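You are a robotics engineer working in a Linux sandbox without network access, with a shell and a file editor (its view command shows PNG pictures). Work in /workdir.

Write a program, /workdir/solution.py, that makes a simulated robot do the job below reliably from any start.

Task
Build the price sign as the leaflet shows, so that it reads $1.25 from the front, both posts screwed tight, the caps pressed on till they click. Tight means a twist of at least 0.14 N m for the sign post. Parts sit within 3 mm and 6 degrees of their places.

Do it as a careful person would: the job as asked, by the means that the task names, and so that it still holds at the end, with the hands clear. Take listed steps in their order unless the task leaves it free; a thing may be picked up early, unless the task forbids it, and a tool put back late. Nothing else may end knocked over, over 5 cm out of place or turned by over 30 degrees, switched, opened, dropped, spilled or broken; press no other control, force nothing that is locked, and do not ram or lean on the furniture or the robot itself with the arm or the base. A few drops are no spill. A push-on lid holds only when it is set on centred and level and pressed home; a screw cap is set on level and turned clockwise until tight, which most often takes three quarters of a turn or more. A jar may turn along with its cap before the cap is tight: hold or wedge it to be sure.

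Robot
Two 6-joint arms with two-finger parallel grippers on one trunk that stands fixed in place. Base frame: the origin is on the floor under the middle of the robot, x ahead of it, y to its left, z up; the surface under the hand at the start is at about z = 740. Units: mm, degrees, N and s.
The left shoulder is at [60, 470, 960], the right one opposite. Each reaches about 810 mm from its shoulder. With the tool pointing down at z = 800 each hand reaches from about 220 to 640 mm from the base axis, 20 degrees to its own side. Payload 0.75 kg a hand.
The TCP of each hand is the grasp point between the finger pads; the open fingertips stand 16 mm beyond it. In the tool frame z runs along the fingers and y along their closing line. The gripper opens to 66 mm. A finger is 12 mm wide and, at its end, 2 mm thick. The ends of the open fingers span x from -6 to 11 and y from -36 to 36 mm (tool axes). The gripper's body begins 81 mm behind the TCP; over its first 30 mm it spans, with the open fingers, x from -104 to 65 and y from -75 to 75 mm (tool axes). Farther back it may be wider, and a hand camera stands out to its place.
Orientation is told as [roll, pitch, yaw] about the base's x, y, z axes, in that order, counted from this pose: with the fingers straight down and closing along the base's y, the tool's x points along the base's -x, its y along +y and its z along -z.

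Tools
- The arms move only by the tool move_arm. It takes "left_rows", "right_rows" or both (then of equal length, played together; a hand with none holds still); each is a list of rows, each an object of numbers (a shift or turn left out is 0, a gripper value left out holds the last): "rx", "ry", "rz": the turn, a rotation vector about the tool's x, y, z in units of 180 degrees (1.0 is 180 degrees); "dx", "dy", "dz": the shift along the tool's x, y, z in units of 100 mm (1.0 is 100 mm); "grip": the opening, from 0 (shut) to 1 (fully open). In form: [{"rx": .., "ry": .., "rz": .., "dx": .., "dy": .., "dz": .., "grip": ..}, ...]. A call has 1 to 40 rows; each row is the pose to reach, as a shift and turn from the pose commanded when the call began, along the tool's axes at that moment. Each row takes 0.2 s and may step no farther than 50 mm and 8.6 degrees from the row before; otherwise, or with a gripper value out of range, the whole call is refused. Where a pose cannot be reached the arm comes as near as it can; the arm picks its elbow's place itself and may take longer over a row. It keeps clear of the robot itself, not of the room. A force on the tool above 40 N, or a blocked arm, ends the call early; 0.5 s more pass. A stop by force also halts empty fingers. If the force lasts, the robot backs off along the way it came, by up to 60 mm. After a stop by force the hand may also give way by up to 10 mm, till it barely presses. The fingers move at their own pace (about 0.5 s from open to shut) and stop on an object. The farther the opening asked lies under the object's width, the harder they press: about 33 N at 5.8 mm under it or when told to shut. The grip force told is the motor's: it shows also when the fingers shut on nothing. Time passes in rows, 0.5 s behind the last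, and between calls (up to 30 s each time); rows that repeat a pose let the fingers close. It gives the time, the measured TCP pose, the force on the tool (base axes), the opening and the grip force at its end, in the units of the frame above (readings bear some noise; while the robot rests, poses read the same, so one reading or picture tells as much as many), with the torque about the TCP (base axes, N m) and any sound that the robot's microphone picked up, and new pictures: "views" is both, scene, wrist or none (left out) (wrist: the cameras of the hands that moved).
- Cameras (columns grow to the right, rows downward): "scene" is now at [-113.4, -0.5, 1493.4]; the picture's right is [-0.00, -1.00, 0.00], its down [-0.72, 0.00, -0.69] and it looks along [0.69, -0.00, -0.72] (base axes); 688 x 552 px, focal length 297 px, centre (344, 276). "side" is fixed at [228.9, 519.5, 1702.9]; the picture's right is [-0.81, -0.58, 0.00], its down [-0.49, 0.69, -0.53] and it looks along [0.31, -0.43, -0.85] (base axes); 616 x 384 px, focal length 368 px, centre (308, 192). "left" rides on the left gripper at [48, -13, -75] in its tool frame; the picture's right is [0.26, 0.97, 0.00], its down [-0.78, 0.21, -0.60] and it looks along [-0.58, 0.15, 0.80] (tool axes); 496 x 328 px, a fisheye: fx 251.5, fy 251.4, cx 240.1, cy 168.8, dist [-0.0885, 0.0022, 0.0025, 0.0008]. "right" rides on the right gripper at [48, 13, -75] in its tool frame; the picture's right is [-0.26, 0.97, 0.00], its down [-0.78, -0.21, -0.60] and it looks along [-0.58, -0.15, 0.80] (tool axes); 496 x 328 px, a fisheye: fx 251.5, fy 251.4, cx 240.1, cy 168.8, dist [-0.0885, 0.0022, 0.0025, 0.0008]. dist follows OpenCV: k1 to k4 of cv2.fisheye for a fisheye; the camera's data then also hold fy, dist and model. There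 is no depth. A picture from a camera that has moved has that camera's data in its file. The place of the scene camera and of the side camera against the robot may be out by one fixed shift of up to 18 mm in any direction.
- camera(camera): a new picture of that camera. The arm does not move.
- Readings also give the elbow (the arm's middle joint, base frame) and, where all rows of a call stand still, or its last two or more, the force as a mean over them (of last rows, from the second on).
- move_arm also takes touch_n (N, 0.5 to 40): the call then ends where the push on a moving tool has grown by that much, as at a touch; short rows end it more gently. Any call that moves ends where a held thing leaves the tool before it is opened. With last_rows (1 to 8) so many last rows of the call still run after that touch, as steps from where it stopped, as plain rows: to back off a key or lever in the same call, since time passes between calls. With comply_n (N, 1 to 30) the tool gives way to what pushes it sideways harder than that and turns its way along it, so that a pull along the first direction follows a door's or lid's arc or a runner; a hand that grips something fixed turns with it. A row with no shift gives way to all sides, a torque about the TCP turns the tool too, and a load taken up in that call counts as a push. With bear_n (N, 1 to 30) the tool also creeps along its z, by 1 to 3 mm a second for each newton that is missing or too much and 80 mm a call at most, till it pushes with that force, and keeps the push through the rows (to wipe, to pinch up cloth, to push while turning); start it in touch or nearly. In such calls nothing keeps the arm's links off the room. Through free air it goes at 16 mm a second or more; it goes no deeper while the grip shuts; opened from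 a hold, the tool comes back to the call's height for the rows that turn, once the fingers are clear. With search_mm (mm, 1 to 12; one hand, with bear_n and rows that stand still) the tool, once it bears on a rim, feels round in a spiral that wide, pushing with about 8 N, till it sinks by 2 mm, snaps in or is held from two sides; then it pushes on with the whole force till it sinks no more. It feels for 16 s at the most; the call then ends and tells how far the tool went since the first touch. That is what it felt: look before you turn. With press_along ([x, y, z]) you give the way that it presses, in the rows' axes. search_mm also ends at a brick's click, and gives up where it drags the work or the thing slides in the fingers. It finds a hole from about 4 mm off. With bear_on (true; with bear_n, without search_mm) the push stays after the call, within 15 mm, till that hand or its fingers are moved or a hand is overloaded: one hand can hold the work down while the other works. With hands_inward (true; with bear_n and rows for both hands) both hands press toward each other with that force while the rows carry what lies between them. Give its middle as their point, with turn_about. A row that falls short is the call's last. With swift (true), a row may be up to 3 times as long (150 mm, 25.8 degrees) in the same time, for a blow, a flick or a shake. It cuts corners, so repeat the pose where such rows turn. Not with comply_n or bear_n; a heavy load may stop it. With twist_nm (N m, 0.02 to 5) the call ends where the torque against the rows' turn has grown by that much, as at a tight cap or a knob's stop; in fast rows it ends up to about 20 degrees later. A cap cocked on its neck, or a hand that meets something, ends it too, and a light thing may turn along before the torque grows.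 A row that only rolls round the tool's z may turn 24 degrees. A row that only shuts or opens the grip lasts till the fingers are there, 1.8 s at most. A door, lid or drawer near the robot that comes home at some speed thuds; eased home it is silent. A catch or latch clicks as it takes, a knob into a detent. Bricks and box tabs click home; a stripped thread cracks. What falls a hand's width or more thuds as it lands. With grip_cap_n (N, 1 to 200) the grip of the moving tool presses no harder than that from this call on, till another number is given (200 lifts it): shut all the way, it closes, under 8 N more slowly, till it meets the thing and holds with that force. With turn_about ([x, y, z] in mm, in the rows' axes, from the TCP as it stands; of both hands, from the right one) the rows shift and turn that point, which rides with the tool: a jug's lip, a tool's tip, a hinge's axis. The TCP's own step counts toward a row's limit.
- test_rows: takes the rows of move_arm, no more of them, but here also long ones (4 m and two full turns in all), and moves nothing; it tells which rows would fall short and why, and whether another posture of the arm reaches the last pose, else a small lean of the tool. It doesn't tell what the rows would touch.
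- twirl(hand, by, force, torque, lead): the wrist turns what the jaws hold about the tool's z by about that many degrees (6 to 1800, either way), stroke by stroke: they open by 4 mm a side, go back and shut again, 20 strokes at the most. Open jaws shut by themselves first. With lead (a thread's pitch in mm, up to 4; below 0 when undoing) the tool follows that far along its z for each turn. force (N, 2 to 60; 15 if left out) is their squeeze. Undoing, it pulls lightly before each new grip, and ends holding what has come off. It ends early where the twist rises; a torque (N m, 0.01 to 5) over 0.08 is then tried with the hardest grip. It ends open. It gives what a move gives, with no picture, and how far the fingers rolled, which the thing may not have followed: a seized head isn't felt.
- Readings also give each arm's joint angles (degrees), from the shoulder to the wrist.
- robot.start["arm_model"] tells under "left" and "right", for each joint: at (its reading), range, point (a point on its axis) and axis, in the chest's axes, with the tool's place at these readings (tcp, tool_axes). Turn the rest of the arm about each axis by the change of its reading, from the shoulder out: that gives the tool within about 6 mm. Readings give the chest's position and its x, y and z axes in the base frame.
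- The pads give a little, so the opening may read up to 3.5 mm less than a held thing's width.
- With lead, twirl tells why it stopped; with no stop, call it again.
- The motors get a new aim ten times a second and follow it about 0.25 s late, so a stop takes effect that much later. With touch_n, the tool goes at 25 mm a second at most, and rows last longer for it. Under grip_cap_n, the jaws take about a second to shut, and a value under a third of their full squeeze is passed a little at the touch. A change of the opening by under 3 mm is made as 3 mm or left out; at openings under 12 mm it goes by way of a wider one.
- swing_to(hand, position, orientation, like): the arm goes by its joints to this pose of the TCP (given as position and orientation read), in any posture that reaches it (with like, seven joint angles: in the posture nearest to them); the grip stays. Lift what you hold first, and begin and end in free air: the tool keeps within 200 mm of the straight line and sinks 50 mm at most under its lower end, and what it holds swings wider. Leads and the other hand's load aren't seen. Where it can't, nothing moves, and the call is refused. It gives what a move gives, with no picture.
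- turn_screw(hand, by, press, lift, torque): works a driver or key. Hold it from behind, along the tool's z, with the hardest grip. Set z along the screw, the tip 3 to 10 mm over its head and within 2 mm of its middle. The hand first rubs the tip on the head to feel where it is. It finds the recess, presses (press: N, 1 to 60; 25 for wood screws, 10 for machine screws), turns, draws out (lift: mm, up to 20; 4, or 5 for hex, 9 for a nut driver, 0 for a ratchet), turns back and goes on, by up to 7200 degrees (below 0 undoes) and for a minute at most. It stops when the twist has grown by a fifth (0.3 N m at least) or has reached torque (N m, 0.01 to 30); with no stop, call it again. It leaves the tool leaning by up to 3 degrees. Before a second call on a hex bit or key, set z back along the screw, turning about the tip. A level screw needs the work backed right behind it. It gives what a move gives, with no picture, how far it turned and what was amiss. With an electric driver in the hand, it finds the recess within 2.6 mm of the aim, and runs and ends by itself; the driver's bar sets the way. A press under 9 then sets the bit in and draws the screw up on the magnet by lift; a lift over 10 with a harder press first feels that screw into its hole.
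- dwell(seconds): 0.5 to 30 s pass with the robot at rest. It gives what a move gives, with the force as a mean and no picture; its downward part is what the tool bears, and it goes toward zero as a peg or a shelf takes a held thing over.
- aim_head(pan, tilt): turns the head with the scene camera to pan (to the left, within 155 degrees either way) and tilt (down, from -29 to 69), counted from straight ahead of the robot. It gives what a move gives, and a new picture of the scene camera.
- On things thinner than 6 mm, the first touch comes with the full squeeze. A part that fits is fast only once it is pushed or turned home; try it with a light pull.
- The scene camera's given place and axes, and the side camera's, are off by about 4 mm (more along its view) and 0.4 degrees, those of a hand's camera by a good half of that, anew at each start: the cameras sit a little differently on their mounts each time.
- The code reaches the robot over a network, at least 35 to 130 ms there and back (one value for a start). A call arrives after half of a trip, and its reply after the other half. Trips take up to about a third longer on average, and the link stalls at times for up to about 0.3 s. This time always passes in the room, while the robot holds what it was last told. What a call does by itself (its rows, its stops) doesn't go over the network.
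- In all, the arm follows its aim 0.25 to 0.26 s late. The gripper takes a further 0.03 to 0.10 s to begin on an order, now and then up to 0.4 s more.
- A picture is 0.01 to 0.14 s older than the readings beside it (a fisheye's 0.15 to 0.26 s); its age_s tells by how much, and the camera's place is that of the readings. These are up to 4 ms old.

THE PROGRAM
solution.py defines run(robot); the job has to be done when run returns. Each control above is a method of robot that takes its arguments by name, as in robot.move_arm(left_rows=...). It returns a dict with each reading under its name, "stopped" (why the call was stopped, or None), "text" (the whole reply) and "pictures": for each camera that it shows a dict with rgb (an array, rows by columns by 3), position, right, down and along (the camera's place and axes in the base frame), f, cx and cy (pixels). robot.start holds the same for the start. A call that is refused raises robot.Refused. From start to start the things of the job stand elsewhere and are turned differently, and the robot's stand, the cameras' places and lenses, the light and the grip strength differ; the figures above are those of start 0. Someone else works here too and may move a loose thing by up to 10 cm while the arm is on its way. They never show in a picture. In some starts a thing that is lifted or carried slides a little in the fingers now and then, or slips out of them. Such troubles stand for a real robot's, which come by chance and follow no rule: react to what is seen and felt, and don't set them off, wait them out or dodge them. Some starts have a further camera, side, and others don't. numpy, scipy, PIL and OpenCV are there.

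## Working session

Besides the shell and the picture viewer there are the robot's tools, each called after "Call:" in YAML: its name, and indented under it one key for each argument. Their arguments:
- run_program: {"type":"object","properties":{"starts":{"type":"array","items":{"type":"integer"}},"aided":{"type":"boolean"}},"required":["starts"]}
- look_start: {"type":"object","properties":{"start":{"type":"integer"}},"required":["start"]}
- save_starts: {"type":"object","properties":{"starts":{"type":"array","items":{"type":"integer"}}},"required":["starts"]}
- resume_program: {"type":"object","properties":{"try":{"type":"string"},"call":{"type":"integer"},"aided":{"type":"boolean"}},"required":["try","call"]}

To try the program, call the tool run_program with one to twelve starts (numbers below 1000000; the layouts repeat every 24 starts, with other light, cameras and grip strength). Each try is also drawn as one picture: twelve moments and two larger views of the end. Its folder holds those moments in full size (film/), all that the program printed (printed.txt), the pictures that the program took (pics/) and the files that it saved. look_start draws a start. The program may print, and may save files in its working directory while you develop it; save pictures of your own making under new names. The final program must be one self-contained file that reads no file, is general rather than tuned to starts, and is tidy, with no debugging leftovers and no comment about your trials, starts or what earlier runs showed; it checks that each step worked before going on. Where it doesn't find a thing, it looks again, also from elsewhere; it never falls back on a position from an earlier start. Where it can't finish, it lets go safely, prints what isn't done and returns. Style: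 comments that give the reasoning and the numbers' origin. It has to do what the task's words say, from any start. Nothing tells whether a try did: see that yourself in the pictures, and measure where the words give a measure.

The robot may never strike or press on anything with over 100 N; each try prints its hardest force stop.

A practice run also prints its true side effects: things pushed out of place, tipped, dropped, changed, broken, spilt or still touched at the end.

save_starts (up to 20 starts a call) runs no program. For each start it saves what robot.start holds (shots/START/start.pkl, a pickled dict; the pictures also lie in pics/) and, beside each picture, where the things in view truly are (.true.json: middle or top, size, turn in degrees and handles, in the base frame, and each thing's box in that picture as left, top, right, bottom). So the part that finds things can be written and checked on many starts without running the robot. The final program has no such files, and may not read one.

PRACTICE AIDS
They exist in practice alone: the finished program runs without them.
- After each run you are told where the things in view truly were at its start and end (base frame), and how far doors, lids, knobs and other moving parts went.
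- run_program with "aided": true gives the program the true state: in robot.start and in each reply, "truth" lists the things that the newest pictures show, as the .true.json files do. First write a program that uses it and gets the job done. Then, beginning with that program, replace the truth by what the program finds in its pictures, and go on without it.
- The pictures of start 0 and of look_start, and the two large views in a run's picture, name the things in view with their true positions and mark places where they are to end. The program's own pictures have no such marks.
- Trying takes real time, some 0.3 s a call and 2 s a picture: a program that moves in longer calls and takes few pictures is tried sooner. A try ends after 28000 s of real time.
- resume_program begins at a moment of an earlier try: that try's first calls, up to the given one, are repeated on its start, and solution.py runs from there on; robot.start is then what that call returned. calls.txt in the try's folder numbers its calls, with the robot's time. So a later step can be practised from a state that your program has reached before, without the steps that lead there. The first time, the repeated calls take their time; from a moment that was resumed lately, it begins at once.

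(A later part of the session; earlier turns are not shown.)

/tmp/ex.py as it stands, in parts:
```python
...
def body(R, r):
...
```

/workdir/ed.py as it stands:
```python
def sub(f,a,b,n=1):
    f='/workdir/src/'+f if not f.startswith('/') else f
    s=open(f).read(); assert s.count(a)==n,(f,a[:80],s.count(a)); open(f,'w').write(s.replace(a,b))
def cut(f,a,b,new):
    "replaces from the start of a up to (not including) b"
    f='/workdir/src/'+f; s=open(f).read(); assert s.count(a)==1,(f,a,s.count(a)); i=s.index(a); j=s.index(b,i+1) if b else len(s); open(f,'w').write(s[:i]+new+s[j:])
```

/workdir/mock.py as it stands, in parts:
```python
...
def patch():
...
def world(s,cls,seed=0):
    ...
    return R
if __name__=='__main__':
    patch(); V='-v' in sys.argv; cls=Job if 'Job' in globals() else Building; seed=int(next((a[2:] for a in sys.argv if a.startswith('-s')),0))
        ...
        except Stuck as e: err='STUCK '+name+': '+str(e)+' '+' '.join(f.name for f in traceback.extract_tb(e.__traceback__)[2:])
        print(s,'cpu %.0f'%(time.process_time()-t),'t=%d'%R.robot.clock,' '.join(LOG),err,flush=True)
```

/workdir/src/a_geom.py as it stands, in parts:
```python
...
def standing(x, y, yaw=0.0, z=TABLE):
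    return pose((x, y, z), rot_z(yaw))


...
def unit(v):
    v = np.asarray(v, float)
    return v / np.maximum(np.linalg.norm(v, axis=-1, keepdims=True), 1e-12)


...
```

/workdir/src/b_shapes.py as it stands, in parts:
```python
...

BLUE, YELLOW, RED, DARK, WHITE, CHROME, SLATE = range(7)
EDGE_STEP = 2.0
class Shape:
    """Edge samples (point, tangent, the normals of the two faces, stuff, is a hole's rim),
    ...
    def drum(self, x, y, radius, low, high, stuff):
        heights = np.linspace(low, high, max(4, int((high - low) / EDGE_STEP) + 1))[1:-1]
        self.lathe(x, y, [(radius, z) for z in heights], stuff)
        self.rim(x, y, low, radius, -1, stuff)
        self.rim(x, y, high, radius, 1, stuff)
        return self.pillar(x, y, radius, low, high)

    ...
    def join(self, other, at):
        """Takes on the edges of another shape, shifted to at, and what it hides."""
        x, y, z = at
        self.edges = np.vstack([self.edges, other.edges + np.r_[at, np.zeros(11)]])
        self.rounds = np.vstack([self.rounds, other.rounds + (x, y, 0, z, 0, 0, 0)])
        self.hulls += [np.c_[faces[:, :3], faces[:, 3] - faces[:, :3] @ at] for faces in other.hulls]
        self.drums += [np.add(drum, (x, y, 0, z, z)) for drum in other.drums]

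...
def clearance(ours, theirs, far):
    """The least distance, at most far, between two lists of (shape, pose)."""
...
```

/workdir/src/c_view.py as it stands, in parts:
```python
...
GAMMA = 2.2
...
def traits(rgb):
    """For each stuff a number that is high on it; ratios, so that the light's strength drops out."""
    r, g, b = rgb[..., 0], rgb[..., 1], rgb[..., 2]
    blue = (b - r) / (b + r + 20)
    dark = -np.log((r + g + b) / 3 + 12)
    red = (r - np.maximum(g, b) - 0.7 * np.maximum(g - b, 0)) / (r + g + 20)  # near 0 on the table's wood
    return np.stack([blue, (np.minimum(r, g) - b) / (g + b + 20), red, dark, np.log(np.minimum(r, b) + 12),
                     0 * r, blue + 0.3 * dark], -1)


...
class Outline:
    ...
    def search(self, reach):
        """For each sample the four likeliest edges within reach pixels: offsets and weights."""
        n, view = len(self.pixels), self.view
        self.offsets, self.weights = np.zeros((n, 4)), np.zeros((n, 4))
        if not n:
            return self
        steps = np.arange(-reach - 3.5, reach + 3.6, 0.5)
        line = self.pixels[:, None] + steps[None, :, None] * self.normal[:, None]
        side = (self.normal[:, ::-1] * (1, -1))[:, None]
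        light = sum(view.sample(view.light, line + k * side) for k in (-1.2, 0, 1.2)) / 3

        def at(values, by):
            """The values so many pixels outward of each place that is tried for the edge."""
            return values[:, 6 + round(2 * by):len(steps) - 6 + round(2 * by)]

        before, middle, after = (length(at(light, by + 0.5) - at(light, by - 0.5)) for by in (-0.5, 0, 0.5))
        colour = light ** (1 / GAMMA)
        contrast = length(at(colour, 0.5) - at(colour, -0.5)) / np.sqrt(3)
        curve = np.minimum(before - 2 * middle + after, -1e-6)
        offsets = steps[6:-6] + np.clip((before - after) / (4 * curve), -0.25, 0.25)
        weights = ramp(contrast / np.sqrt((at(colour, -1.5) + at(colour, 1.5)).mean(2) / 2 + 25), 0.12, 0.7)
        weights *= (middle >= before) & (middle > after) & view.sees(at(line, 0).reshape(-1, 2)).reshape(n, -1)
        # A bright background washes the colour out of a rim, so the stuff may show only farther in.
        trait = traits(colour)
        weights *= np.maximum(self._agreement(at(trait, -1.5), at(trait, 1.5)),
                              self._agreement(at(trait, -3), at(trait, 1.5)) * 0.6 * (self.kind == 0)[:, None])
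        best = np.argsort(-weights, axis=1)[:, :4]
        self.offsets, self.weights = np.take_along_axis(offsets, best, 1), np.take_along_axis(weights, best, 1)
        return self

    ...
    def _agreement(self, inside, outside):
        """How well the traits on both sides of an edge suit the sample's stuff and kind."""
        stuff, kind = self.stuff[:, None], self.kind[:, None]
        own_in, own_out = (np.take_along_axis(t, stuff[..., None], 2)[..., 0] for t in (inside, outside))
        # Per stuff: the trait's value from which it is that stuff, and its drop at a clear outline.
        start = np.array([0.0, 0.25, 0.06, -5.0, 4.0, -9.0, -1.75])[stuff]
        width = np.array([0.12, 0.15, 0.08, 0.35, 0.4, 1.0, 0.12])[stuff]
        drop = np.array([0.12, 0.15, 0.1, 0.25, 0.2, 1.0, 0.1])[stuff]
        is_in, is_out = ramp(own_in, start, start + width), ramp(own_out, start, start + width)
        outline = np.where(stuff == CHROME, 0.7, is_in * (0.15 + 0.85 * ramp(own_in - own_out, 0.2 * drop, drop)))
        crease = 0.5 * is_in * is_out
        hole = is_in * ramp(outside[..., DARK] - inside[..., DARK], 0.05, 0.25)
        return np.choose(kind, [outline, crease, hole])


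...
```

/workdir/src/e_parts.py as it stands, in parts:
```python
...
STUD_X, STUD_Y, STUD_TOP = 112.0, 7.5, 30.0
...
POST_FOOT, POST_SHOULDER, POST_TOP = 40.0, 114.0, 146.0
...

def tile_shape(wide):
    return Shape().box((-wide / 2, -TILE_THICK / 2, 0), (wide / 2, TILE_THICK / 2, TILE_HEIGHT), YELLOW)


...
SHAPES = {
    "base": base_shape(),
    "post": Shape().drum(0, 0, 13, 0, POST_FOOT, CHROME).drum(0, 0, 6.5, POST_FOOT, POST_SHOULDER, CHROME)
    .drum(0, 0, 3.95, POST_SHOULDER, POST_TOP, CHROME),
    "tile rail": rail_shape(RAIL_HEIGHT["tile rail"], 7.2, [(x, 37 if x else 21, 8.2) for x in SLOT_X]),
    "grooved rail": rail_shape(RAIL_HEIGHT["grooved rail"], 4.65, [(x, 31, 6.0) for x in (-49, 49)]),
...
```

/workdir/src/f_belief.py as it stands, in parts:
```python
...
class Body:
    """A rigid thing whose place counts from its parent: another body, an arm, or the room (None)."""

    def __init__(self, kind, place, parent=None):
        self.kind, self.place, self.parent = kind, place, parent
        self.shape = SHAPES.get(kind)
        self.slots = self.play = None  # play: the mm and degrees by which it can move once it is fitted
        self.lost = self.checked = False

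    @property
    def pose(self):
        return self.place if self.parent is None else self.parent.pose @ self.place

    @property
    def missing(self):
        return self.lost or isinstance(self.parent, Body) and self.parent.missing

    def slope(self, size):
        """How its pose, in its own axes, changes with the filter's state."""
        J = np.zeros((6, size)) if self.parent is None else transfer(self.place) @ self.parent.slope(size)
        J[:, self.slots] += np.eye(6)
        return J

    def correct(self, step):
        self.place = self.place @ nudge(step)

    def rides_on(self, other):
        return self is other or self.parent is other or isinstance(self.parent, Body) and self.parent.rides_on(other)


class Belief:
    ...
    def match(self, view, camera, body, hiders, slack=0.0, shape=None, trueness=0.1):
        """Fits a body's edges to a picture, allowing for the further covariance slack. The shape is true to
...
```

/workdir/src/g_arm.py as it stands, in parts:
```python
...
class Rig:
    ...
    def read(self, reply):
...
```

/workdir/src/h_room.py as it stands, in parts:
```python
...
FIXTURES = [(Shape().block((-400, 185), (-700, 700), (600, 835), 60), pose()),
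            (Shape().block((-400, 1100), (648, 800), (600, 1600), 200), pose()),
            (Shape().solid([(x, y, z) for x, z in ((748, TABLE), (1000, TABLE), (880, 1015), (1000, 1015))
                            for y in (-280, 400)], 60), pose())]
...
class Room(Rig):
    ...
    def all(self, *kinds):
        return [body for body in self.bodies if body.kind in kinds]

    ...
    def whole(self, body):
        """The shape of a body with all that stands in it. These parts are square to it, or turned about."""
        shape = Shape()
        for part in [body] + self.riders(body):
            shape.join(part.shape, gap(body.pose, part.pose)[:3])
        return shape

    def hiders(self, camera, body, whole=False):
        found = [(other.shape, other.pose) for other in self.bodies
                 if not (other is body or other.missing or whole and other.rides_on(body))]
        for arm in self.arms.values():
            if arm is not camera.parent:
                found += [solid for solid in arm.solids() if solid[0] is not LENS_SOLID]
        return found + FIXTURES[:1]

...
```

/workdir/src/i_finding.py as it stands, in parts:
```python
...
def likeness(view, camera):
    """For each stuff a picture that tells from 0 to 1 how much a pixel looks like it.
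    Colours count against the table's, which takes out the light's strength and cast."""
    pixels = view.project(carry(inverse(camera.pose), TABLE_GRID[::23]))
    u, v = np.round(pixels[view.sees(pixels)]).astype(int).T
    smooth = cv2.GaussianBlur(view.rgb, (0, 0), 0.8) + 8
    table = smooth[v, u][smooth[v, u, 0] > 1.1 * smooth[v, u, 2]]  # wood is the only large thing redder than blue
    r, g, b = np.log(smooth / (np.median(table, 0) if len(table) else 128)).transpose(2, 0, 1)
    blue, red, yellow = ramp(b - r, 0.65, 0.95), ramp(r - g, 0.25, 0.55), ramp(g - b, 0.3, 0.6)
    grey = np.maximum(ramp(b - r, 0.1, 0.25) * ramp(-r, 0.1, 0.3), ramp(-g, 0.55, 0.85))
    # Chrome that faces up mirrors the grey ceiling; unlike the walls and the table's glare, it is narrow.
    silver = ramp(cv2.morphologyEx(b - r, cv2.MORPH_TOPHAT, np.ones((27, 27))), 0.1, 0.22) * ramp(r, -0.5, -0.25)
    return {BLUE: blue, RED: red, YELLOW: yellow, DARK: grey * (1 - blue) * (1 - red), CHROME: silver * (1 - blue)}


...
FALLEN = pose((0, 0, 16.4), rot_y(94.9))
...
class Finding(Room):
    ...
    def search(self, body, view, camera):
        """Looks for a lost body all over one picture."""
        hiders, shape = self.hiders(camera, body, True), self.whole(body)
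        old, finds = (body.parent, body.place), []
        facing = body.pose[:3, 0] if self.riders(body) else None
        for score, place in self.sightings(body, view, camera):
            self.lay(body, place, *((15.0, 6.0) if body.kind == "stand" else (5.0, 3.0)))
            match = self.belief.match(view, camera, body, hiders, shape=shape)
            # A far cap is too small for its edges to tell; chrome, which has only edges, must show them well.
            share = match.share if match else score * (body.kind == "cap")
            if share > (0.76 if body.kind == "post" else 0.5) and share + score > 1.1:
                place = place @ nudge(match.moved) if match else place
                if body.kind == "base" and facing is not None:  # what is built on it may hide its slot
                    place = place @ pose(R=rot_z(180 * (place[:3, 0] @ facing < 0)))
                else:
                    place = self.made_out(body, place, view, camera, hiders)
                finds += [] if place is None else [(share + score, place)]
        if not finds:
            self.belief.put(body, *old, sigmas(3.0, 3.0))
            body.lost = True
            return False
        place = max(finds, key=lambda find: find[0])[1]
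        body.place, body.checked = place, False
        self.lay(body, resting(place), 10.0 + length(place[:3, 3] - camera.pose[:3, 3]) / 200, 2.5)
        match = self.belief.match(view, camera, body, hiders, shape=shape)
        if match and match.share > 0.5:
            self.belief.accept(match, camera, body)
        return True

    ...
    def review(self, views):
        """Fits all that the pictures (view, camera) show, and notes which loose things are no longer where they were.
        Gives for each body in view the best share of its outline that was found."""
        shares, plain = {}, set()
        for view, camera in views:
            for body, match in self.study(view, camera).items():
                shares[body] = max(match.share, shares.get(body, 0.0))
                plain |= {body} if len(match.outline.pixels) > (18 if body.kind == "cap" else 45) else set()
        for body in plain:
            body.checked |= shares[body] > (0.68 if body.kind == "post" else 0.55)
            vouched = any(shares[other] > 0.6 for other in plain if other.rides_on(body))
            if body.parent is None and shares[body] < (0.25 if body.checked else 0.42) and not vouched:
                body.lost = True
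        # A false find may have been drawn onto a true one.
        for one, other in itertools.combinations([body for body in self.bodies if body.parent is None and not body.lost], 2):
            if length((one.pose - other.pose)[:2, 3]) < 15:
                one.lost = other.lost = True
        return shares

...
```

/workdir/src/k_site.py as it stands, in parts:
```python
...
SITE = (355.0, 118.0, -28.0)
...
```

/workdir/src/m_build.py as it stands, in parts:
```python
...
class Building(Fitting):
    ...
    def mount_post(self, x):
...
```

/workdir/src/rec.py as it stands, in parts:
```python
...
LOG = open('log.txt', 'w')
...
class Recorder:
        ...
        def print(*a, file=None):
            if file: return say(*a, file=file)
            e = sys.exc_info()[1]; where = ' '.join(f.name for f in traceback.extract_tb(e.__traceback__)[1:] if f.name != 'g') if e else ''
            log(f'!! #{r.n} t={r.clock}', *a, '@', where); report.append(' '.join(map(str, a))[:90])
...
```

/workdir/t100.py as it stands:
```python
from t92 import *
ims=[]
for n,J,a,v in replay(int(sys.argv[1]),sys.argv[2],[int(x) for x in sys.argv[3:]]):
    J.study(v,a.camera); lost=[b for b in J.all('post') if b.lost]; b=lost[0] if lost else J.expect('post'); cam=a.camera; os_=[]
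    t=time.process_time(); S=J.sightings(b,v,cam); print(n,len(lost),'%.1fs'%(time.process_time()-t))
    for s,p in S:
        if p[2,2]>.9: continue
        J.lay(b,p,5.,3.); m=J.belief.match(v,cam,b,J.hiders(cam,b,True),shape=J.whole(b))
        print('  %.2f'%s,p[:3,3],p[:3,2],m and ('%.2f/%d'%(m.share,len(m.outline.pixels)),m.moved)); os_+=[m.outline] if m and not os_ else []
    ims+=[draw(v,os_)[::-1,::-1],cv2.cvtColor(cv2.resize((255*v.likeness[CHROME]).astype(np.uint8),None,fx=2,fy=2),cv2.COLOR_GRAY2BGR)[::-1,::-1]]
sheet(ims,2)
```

View /workdir/v/a.png

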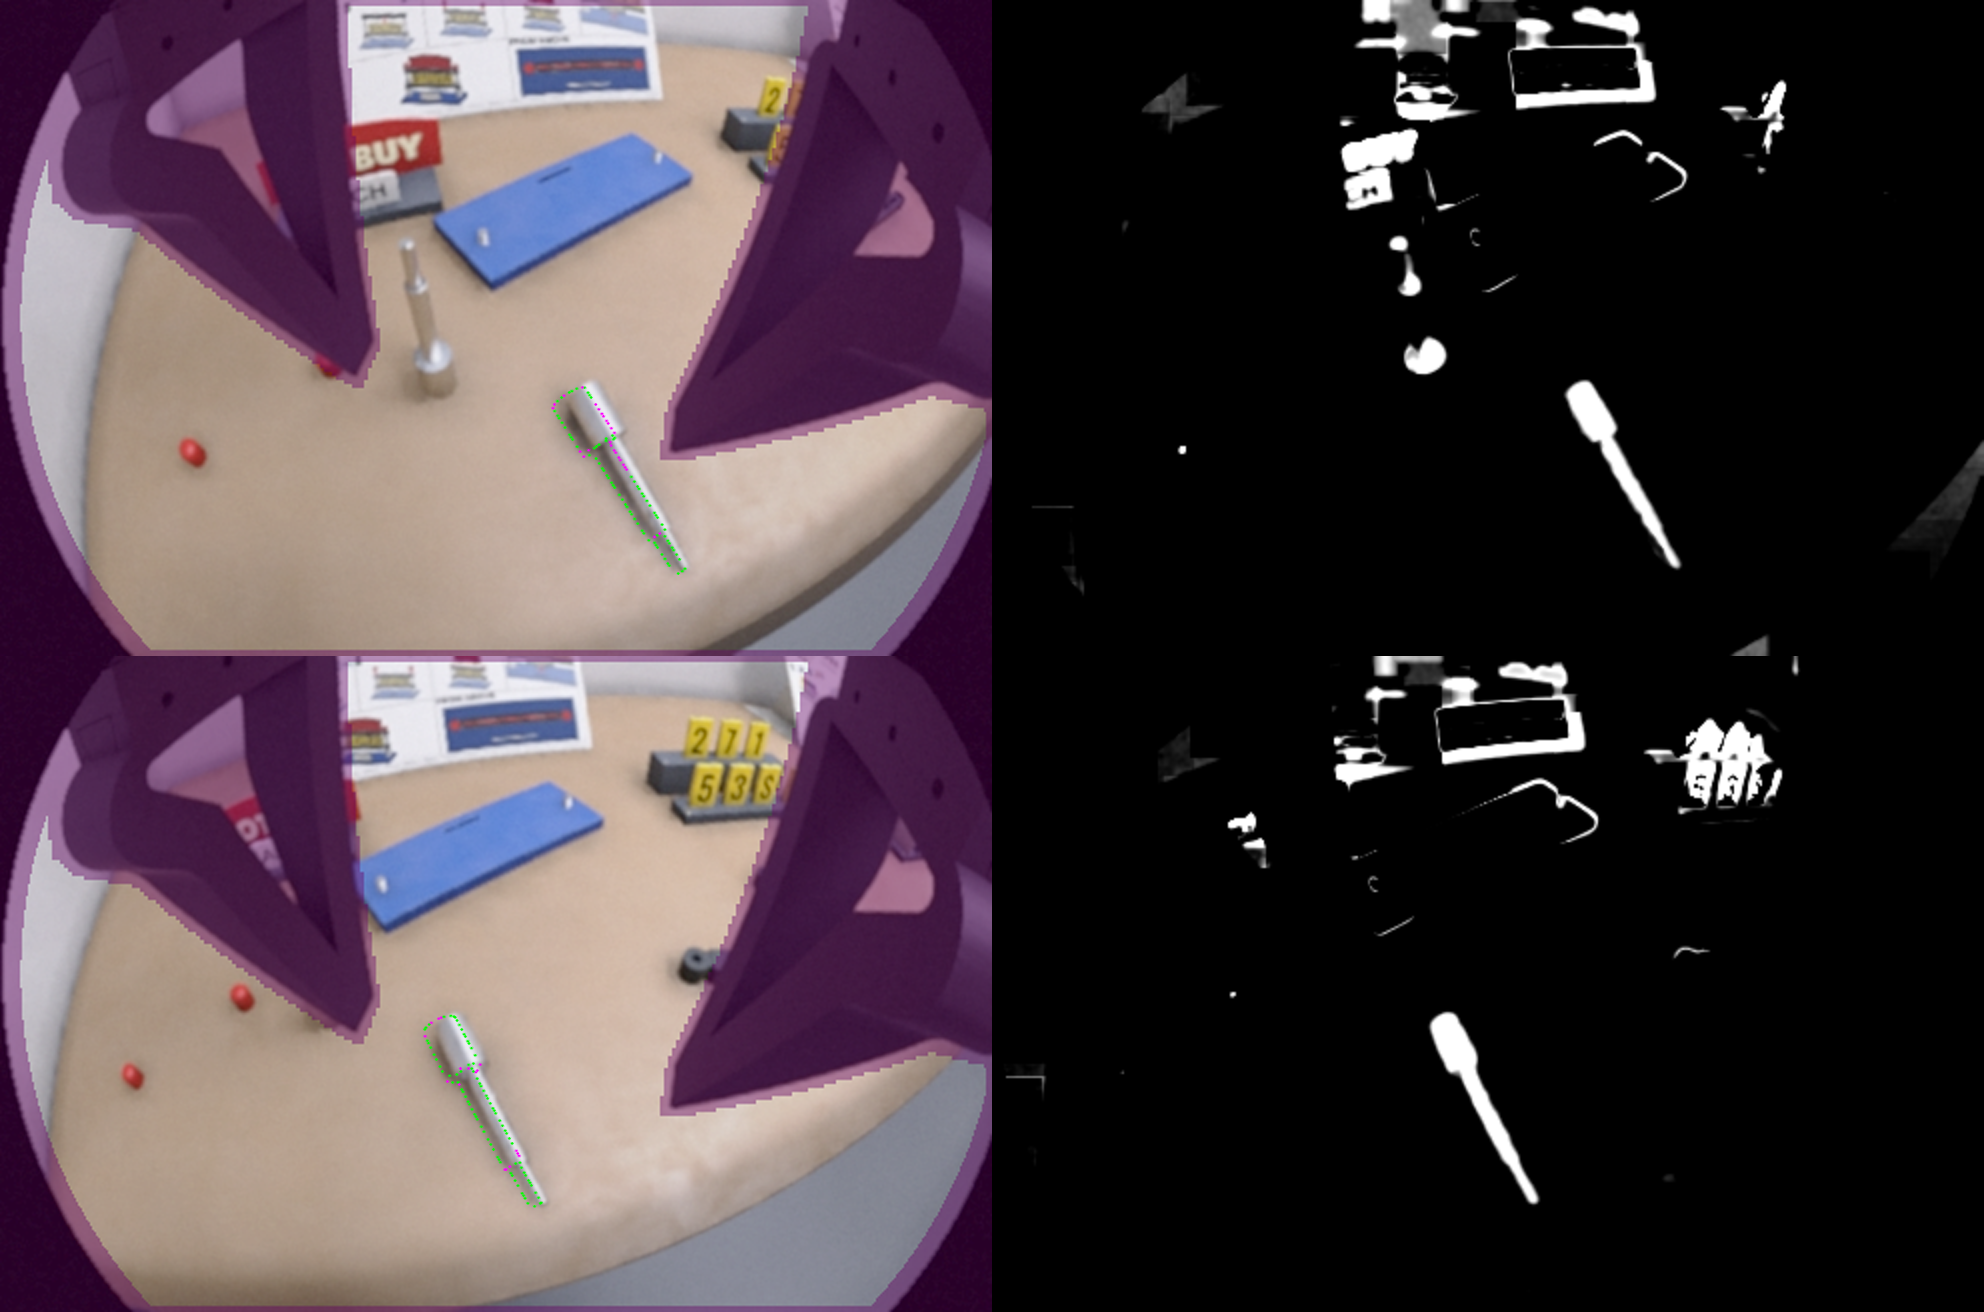

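```bash
cd /workdir && cat > /tmp/e3.py <<'EOF'
from ed import sub, cut
sub('b_shapes.py','BLUE, YELLOW, RED, DARK, WHITE, CHROME, SLATE = range(7)','BLUE, YELLOW, RED, DARK, WHITE, CHROME, SLATE, SILVER = range(8)')
sub('c_view.py','0 * r, blue + 0.3 * dark], -1)','0 * r, blue + 0.3 * dark, blue], -1)')
sub('c_view.py','-9.0, -1.75])','-9.0, -1.75, -0.25])')
sub('c_view.py','0.4, 1.0, 0.12])','0.4, 1.0, 0.12, 0.12])')
sub('c_view.py','0.2, 1.0, 0.1])','0.2, 1.0, 0.1, 0.07])')
sub('e_parts.py','''def tile_shape(wide):''','''def post_shape(stuff):
    steps = (13, 0, POST_FOOT), (6.5, POST_FOOT, POST_SHOULDER), (3.95, POST_SHOULDER, POST_TOP)
    return functools.reduce(lambda shape, step: shape.drum(0, 0, *step, stuff), steps, Shape())


def tile_shape(wide):''')
sub('e_parts.py','''    "post": Shape().drum(0, 0, 13, 0, POST_FOOT, CHROME).drum(0, 0, 6.5, POST_FOOT, POST_SHOULDER, CHROME)
    .drum(0, 0, 3.95, POST_SHOULDER, POST_TOP, CHROME),
''','''    "post": post_shape(CHROME),
    "fallen post": post_shape(SILVER),  # it mirrors the grey ceiling instead of the table
''')
sub('f_belief.py','''        self.shape = SHAPES.get(kind)
''','')
sub('f_belief.py','''    @property
    def missing(self):''','''    @property
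    def shape(self):
        return SHAPES["fallen post" if self.kind == "post" and self.pose[2, 2] < 0.5 else self.kind]

    @property
    def missing(self):''')
sub('i_finding.py','''        hiders, shape = self.hiders(camera, body, True), self.whole(body)
        old, finds = (body.parent, body.place), []
''','''        hiders, old, finds = self.hiders(camera, body, True), (body.parent, body.place), []
''')
sub('i_finding.py','self.belief.match(view, camera, body, hiders, shape=shape)','self.belief.match(view, camera, body, hiders, shape=self.whole(body))',2)
sub('i_finding.py','''    # Chrome that faces up mirrors the grey ceiling; unlike the walls and the table's glare, it is narrow.
''','''    # Unlike the walls and the table's glare, which are as grey, a fallen post is narrow.
''')
EOF
PYTHONPATH=/workdir python /tmp/e3.py && OMP_NUM_THREADS=1 python t100.py 22 90 92 95
```

```text
92 1 5.4s
  0.96 [385.  172.  756.4] [-0.98 -0.16 -0.09] ('0.50/106', array([ 0.32, -4.64,  1.91, -1.15,  0.66, -0.07]))
  0.84 [621.  284.  756.4] [ 0.99  0.05 -0.09] None
  0.81 [621.  284.  756.4] [ 0.95  0.31 -0.09] None
  0.80 [645.  316.  756.4] [ 0.77 -0.63 -0.09] None
  0.79 [621.  312.  756.4] [ 0.95 -0.31 -0.09] None
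95 1 5.0s
  0.99 [385.  180.  756.4] [-0.97 -0.21 -0.09] ('0.38/98', array([0.76, 3.8 , 2.31, 2.83, 0.93, 0.06]))
  0.77 [361.  172.  756.4] [-0.98 -0.16 -0.09] ('0.34/98', array([ 0.46, -1.2 ,  1.38, -0.09,  1.58, -0.02]))
  0.75 [261.  152.  756.4] [ 0.97  0.21 -0.09] ('0.29/95', array([-0.07,  0.36,  5.1 , -1.99,  1.53, -0.09]))
  0.68 [413.  184.  756.4] [-0.97 -0.21 -0.09] ('0.41/104', array([ 0.49, -7.72, -2.35, -2.41, -0.28, -0.14]))
  0.67 [281.  164.  756.4] [ 0.99  0.05 -0.09] ('0.37/89', array([ 0.41,  5.13, -1.84, -3.63,  1.21, -0.17]))
```

View /workdir/v/a.png

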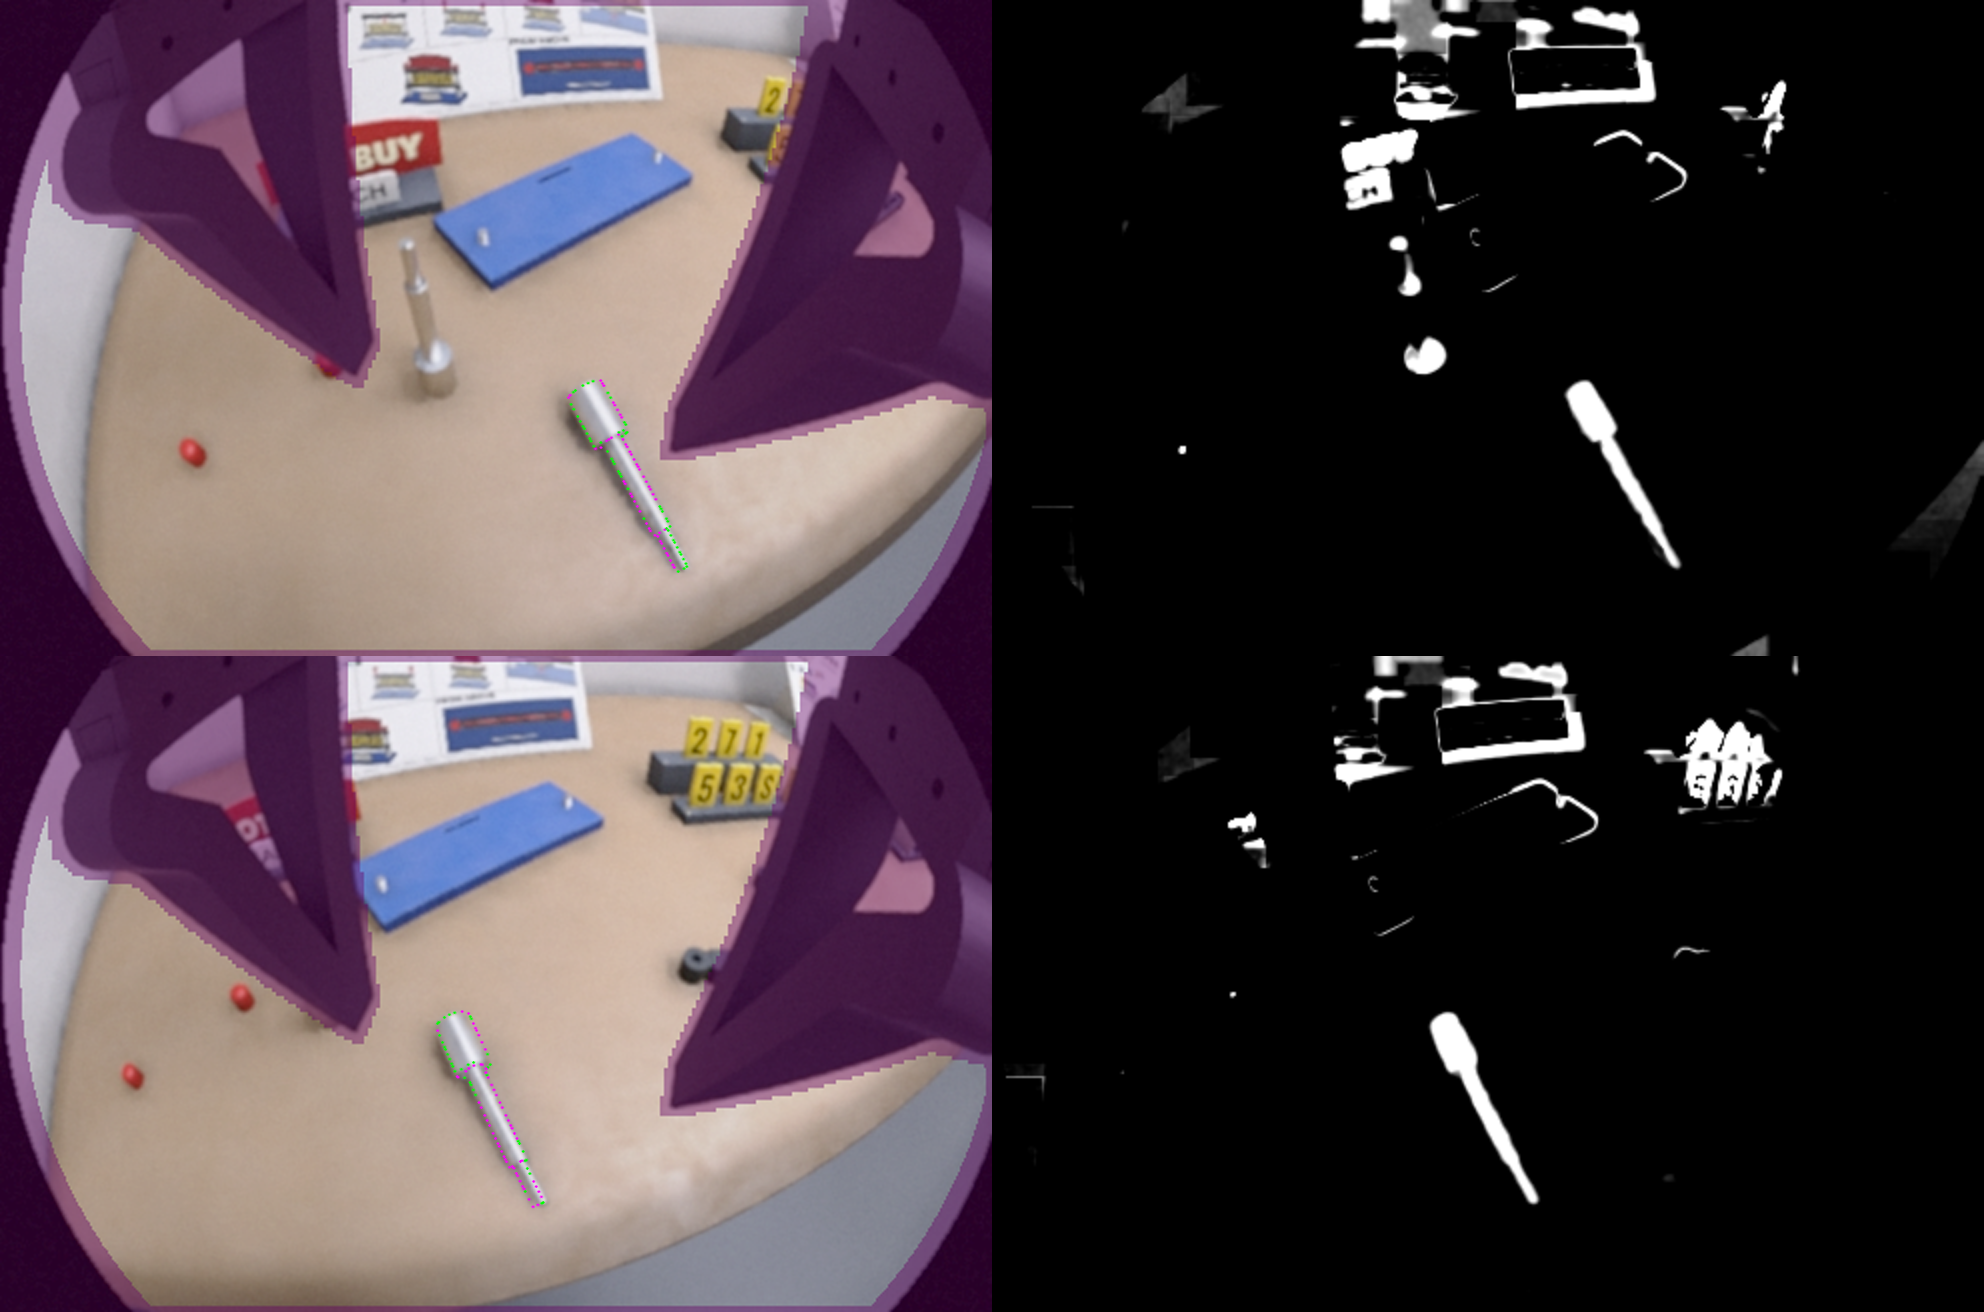

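```bash
cd /workdir && cat > /tmp/e4.py <<'EOF'
from ed import sub, cut
sub('c_view.py','''for k in (-1.2, 0, 1.2)) / 3
''','''for k in (-1.2, 0, 1.2)) / 3
        # A fallen post shades off into its own shadow, so only its hue has an edge.
        light = np.where(self.stuff[:, None, None] == SILVER, 255 ** GAMMA * unit(light), light)
''')
EOF
PYTHONPATH=/workdir python /tmp/e4.py && OMP_NUM_THREADS=1 python t100.py 22 90 92 95 113 116 | grep -v None
```

```text
92 1 5.2s
  0.96 [385.  172.  756.4] [-0.98 -0.16 -0.09] ('0.70/97', array([ 0.33, -6.73,  1.82, -3.48,  1.47, -0.18]))
95 1 4.9s
  0.99 [385.  180.  756.4] [-0.97 -0.21 -0.09] ('0.81/102', array([ 0.57,  0.73,  2.81,  0.05,  1.83, -0.03]))
  0.77 [361.  172.  756.4] [-0.98 -0.16 -0.09] ('0.40/103', array([ 0.74, -2.45,  0.45, -2.77,  1.89, -0.16]))
  0.75 [261.  152.  756.4] [ 0.97  0.21 -0.09] ('0.31/98', array([ 0.16, -7.36, -1.88, -7.2 ,  0.98, -0.42]))
  0.68 [413.  184.  756.4] [-0.97 -0.21 -0.09] ('0.28/98', array([  0.58,  -5.11, -10.49,  -1.89,  -1.25,  -0.08]))
  0.67 [281.  164.  756.4] [ 0.99  0.05 -0.09] ('0.22/87', array([ 0.64,  3.82, -3.7 ,  2.34,  1.09,  0.17]))
113 1 4.3s
  0.99 [385.  184.  756.4] [-0.97 -0.21 -0.09] ('0.76/64', array([-0.04,  0.61,  3.58, -0.8 , -0.49, -0.03]))
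  0.92 [257.  144.  756.4] [ 0.91  0.41 -0.09] ('0.43/59', array([ 0.12,  9.41, -1.24,  4.34,  4.55,  0.36]))
  0.90 [361.  176.  756.4] [-0.97 -0.21 -0.09] ('0.47/56', array([-0.94, -3.86,  9.01, -2.54,  0.93, -0.13]))
  0.87 [277.  152.  756.4] [ 0.93  0.36 -0.09] ('0.37/57', array([-0.31,  6.15,  0.98,  4.14,  2.35,  0.22]))
  0.79 [297.  152.  756.4] [ 0.84  0.54 -0.09] ('0.36/55', array([  1.76,  -4.58, -15.85,  -0.39,   0.76,  -0.03]))
116 1 6.4s
  0.72 [365.  172.  756.4] [-0.98 -0.16 -0.09] ('0.49/69', array([ 0.29,  3.67, -0.63,  1.3 , -0.12,  0.05]))
  0.61 [389.  184.  756.4] [-0.96 -0.26 -0.09] ('0.72/59', array([ 0.1 ,  3.05, -0.94,  2.15,  0.36,  0.11]))
  0.58 [321.  164.  756.4] [ 0.97  0.21 -0.09] ('0.36/32', array([ 0.01, -4.39, -2.75,  0.38, -0.11,  0.01]))
  0.58 [277.  156.  756.4] [ 0.97  0.21 -0.09] ('0.37/65', array([ 0.42, -4.72, -6.86, -2.55,  0.44, -0.13]))
  0.57 [345.  172.  756.4] [-0.97 -0.21 -0.09] ('0.36/77', array([ 0.92,  6.76, -4.82,  2.72,  3.69,  0.09]))
```

```bash
cd /workdir && cat > /tmp/e5.py <<'EOF'
from ed import sub, cut
sub('i_finding.py','(0.76 if body.kind == "post" else 0.5)','(0.76 if body.shape is SHAPES["post"] else 0.5)')
sub('i_finding.py','(0.68 if body.kind == "post" else 0.55)','(0.68 if body.shape is SHAPES["post"] else 0.55)')
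EOF
PYTHONPATH=/workdir python /tmp/e5.py; cat > t101.py <<'EOF'
# mock: fallen posts. python t101.py seed count
exec(open('mock.py').read().split("if __name__")[0])
patch(); rng=np.random.default_rng(int(sys.argv[1])); done=0
while done<int(sys.argv[2]):
    s=int(rng.integers(24)); R=world(s,Job,int(sys.argv[1])); R.base.place=standing(*SITE)
    post=R.all('post')[0]; post.place=standing(*(post.place[:2,3]+rng.normal(0,40,2)),rng.uniform(0,360))@FALLEN
    oth=[(b.shape,b.pose) for b in R.bodies if b is not post]
    if clearance([(post.shape,post.pose)],oth+FIXTURES,5)<1 or any(clearance([(R.base.shape,R.base.pose)],[o],5)<5 for o in oth if o[0] is not R.base.shape): continue
    done+=1; R.chosen['post',STUD_X]=post; LOG.clear(); at=post.pose.copy(); t=time.process_time(); err=''
    try: R.mount_post(STUD_X)
    except Stuck as e: err='STUCK '+str(e)+' '+' '.join(f.name for f in traceback.extract_tb(e.__traceback__)[2:])
    print(s,at[:2,3].round(),at[:2,2].round(1),'room %.0f'%clearance([(SHAPES['post'],at)],oth,99),'cpu %.0f'%(time.process_time()-t),' '.join(LOG[:3]),err,flush=True)
EOF
export OMP_NUM_THREADS=1; (timeout 560 python t101.py 1 16 > /tmp/a.txt 2>&1 & timeout 560 python t101.py 2 16 > /tmp/b.txt 2>&1; wait; cat /tmp/a.txt /tmp/b.txt | cut -c1-200)
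```

```text
11 [578. 239.] [ 0.9 -0.3] room 33 cpu 0  STUCK the post cannot be moved from where it is fetch_for fetch relocate
12 [430. 277.] [ 0.5 -0.9] room 33 cpu 0  STUCK the post cannot be moved from where it is fetch_for fetch relocate
6 [573. 353.] [ 0. -1.] room 15 cpu 95 pot:l75 pot:l0 pot:l0 
2 [403. 222.] [-0.8  0.6] room 49 cpu 0  STUCK the post cannot be moved from where it is fetch_for fetch relocate
7 [524. 246.] [ 0. -1.] room 20 cpu 108 pot:l75 pot:l0 pot:l0 
1 [545. 201.] [ 1.  -0.2] room 27 cpu 0  STUCK the post cannot be moved from where it is fetch_for fetch relocate
17 [553. 379.] [-0.7 -0.7] room 11 cpu 0  STUCK the post cannot be moved from where it is fetch_for fetch relocate
10 [406. 252.] [0.9 0.4] room 33 cpu 76 pot:l65 pot:l0 pot:l0 
19 [351. 249.] [-1.  -0.1] room 13 cpu 2  STUCK the post cannot be moved from where it is fetch_for fetch relocate
1 [506. 128.] [ 0.3 -0.9] room 7 cpu 0  STUCK the post cannot be moved from where it is fetch_for fetch relocate
11 [555. 262.] [ 0.9 -0.5] room 22 cpu 0  STUCK the post cannot be moved from where it is fetch_for fetch relocate
22 [579. 209.] [0. 1.] room 8 cpu 0  STUCK the post cannot be moved from where it is fetch_for fetch relocate
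7 [582. 230.] [-0.7  0.7] room 6 cpu 0  STUCK the post cannot be moved from where it is fetch_for fetch relocate
1 [511. 180.] [0.4 0.9] room 18 cpu 46 pot:l75 pot:l0 pot:l0 
13 [392. 241.] [-0.9  0.5] room 17 cpu 0  STUCK the post cannot be moved from where it is fetch_for fetch relocate
23 [448. 227.] [0. 1.] room 66 cpu 92 pot:l55 pot:l0 pot:l0 
22 [579. 249.] [-0.4 -0.9] room 8 cpu 90 pot:l75 pot:l0 pot:l0 
10 [432. 282.] [-0.6  0.8] room 37 cpu 100 pot:l55 pot:l0 pot:l0 
13 [409. 267.] [-0.4  0.9] room 9 cpu 0  STUCK the post cannot be moved from where it is fetch_for fetch relocate
12 [425. 341.] [-0.3 -0.9] room 33 cpu 69 pot:l65 pot:l0 pot:l0 
10 [420. 353.] [ 0.6 -0.8] room 37 cpu 71 pot:l55 pot:l0 pot:l0 
1 [450. 138.] [-0.5  0.8] room 4 cpu 0  STUCK the post cannot be moved from where it is fetch_for fetch relocate
12 [435. 202.] [ 0.8 -0.6] room 40 cpu 0  STUCK the post cannot be moved from where it is fetch_for fetch relocate
18 [415. 172.] [0.3 0.9] room 12 cpu 0  STUCK the post cannot be moved from where it is fetch_for fetch relocate
5 [497. 195.] [ 0.2 -1. ] room 14 cpu 0  STUCK the post cannot be moved from where it is fetch_for fetch relocate
5 [497. 239.] [ 1.  -0.2] room 13 cpu 0  STUCK the post cannot be moved from where it is fetch_for fetch relocate
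1 [568. 119.] [-1.   0.3] room 16 cpu 82 pot:l65 pot:l0 pot:l0 
23 [485. 258.] [-0.8  0.7] room 35 cpu 0  STUCK the post cannot be moved from where it is fetch_for fetch relocate
2 [347. 242.] [-0.2  1. ] room 35 cpu 94 pot:l55 pot:l0 pot:l0 
19 [357. 261.] [-1.   0.2] room 30 cpu 0  STUCK the post cannot be moved from where it is fetch_for fetch relocate
20 [512. 215.] [ 0.8 -0.6] room 48 cpu 0  STUCK the post cannot be moved from where it is fetch_for fetch relocate
```

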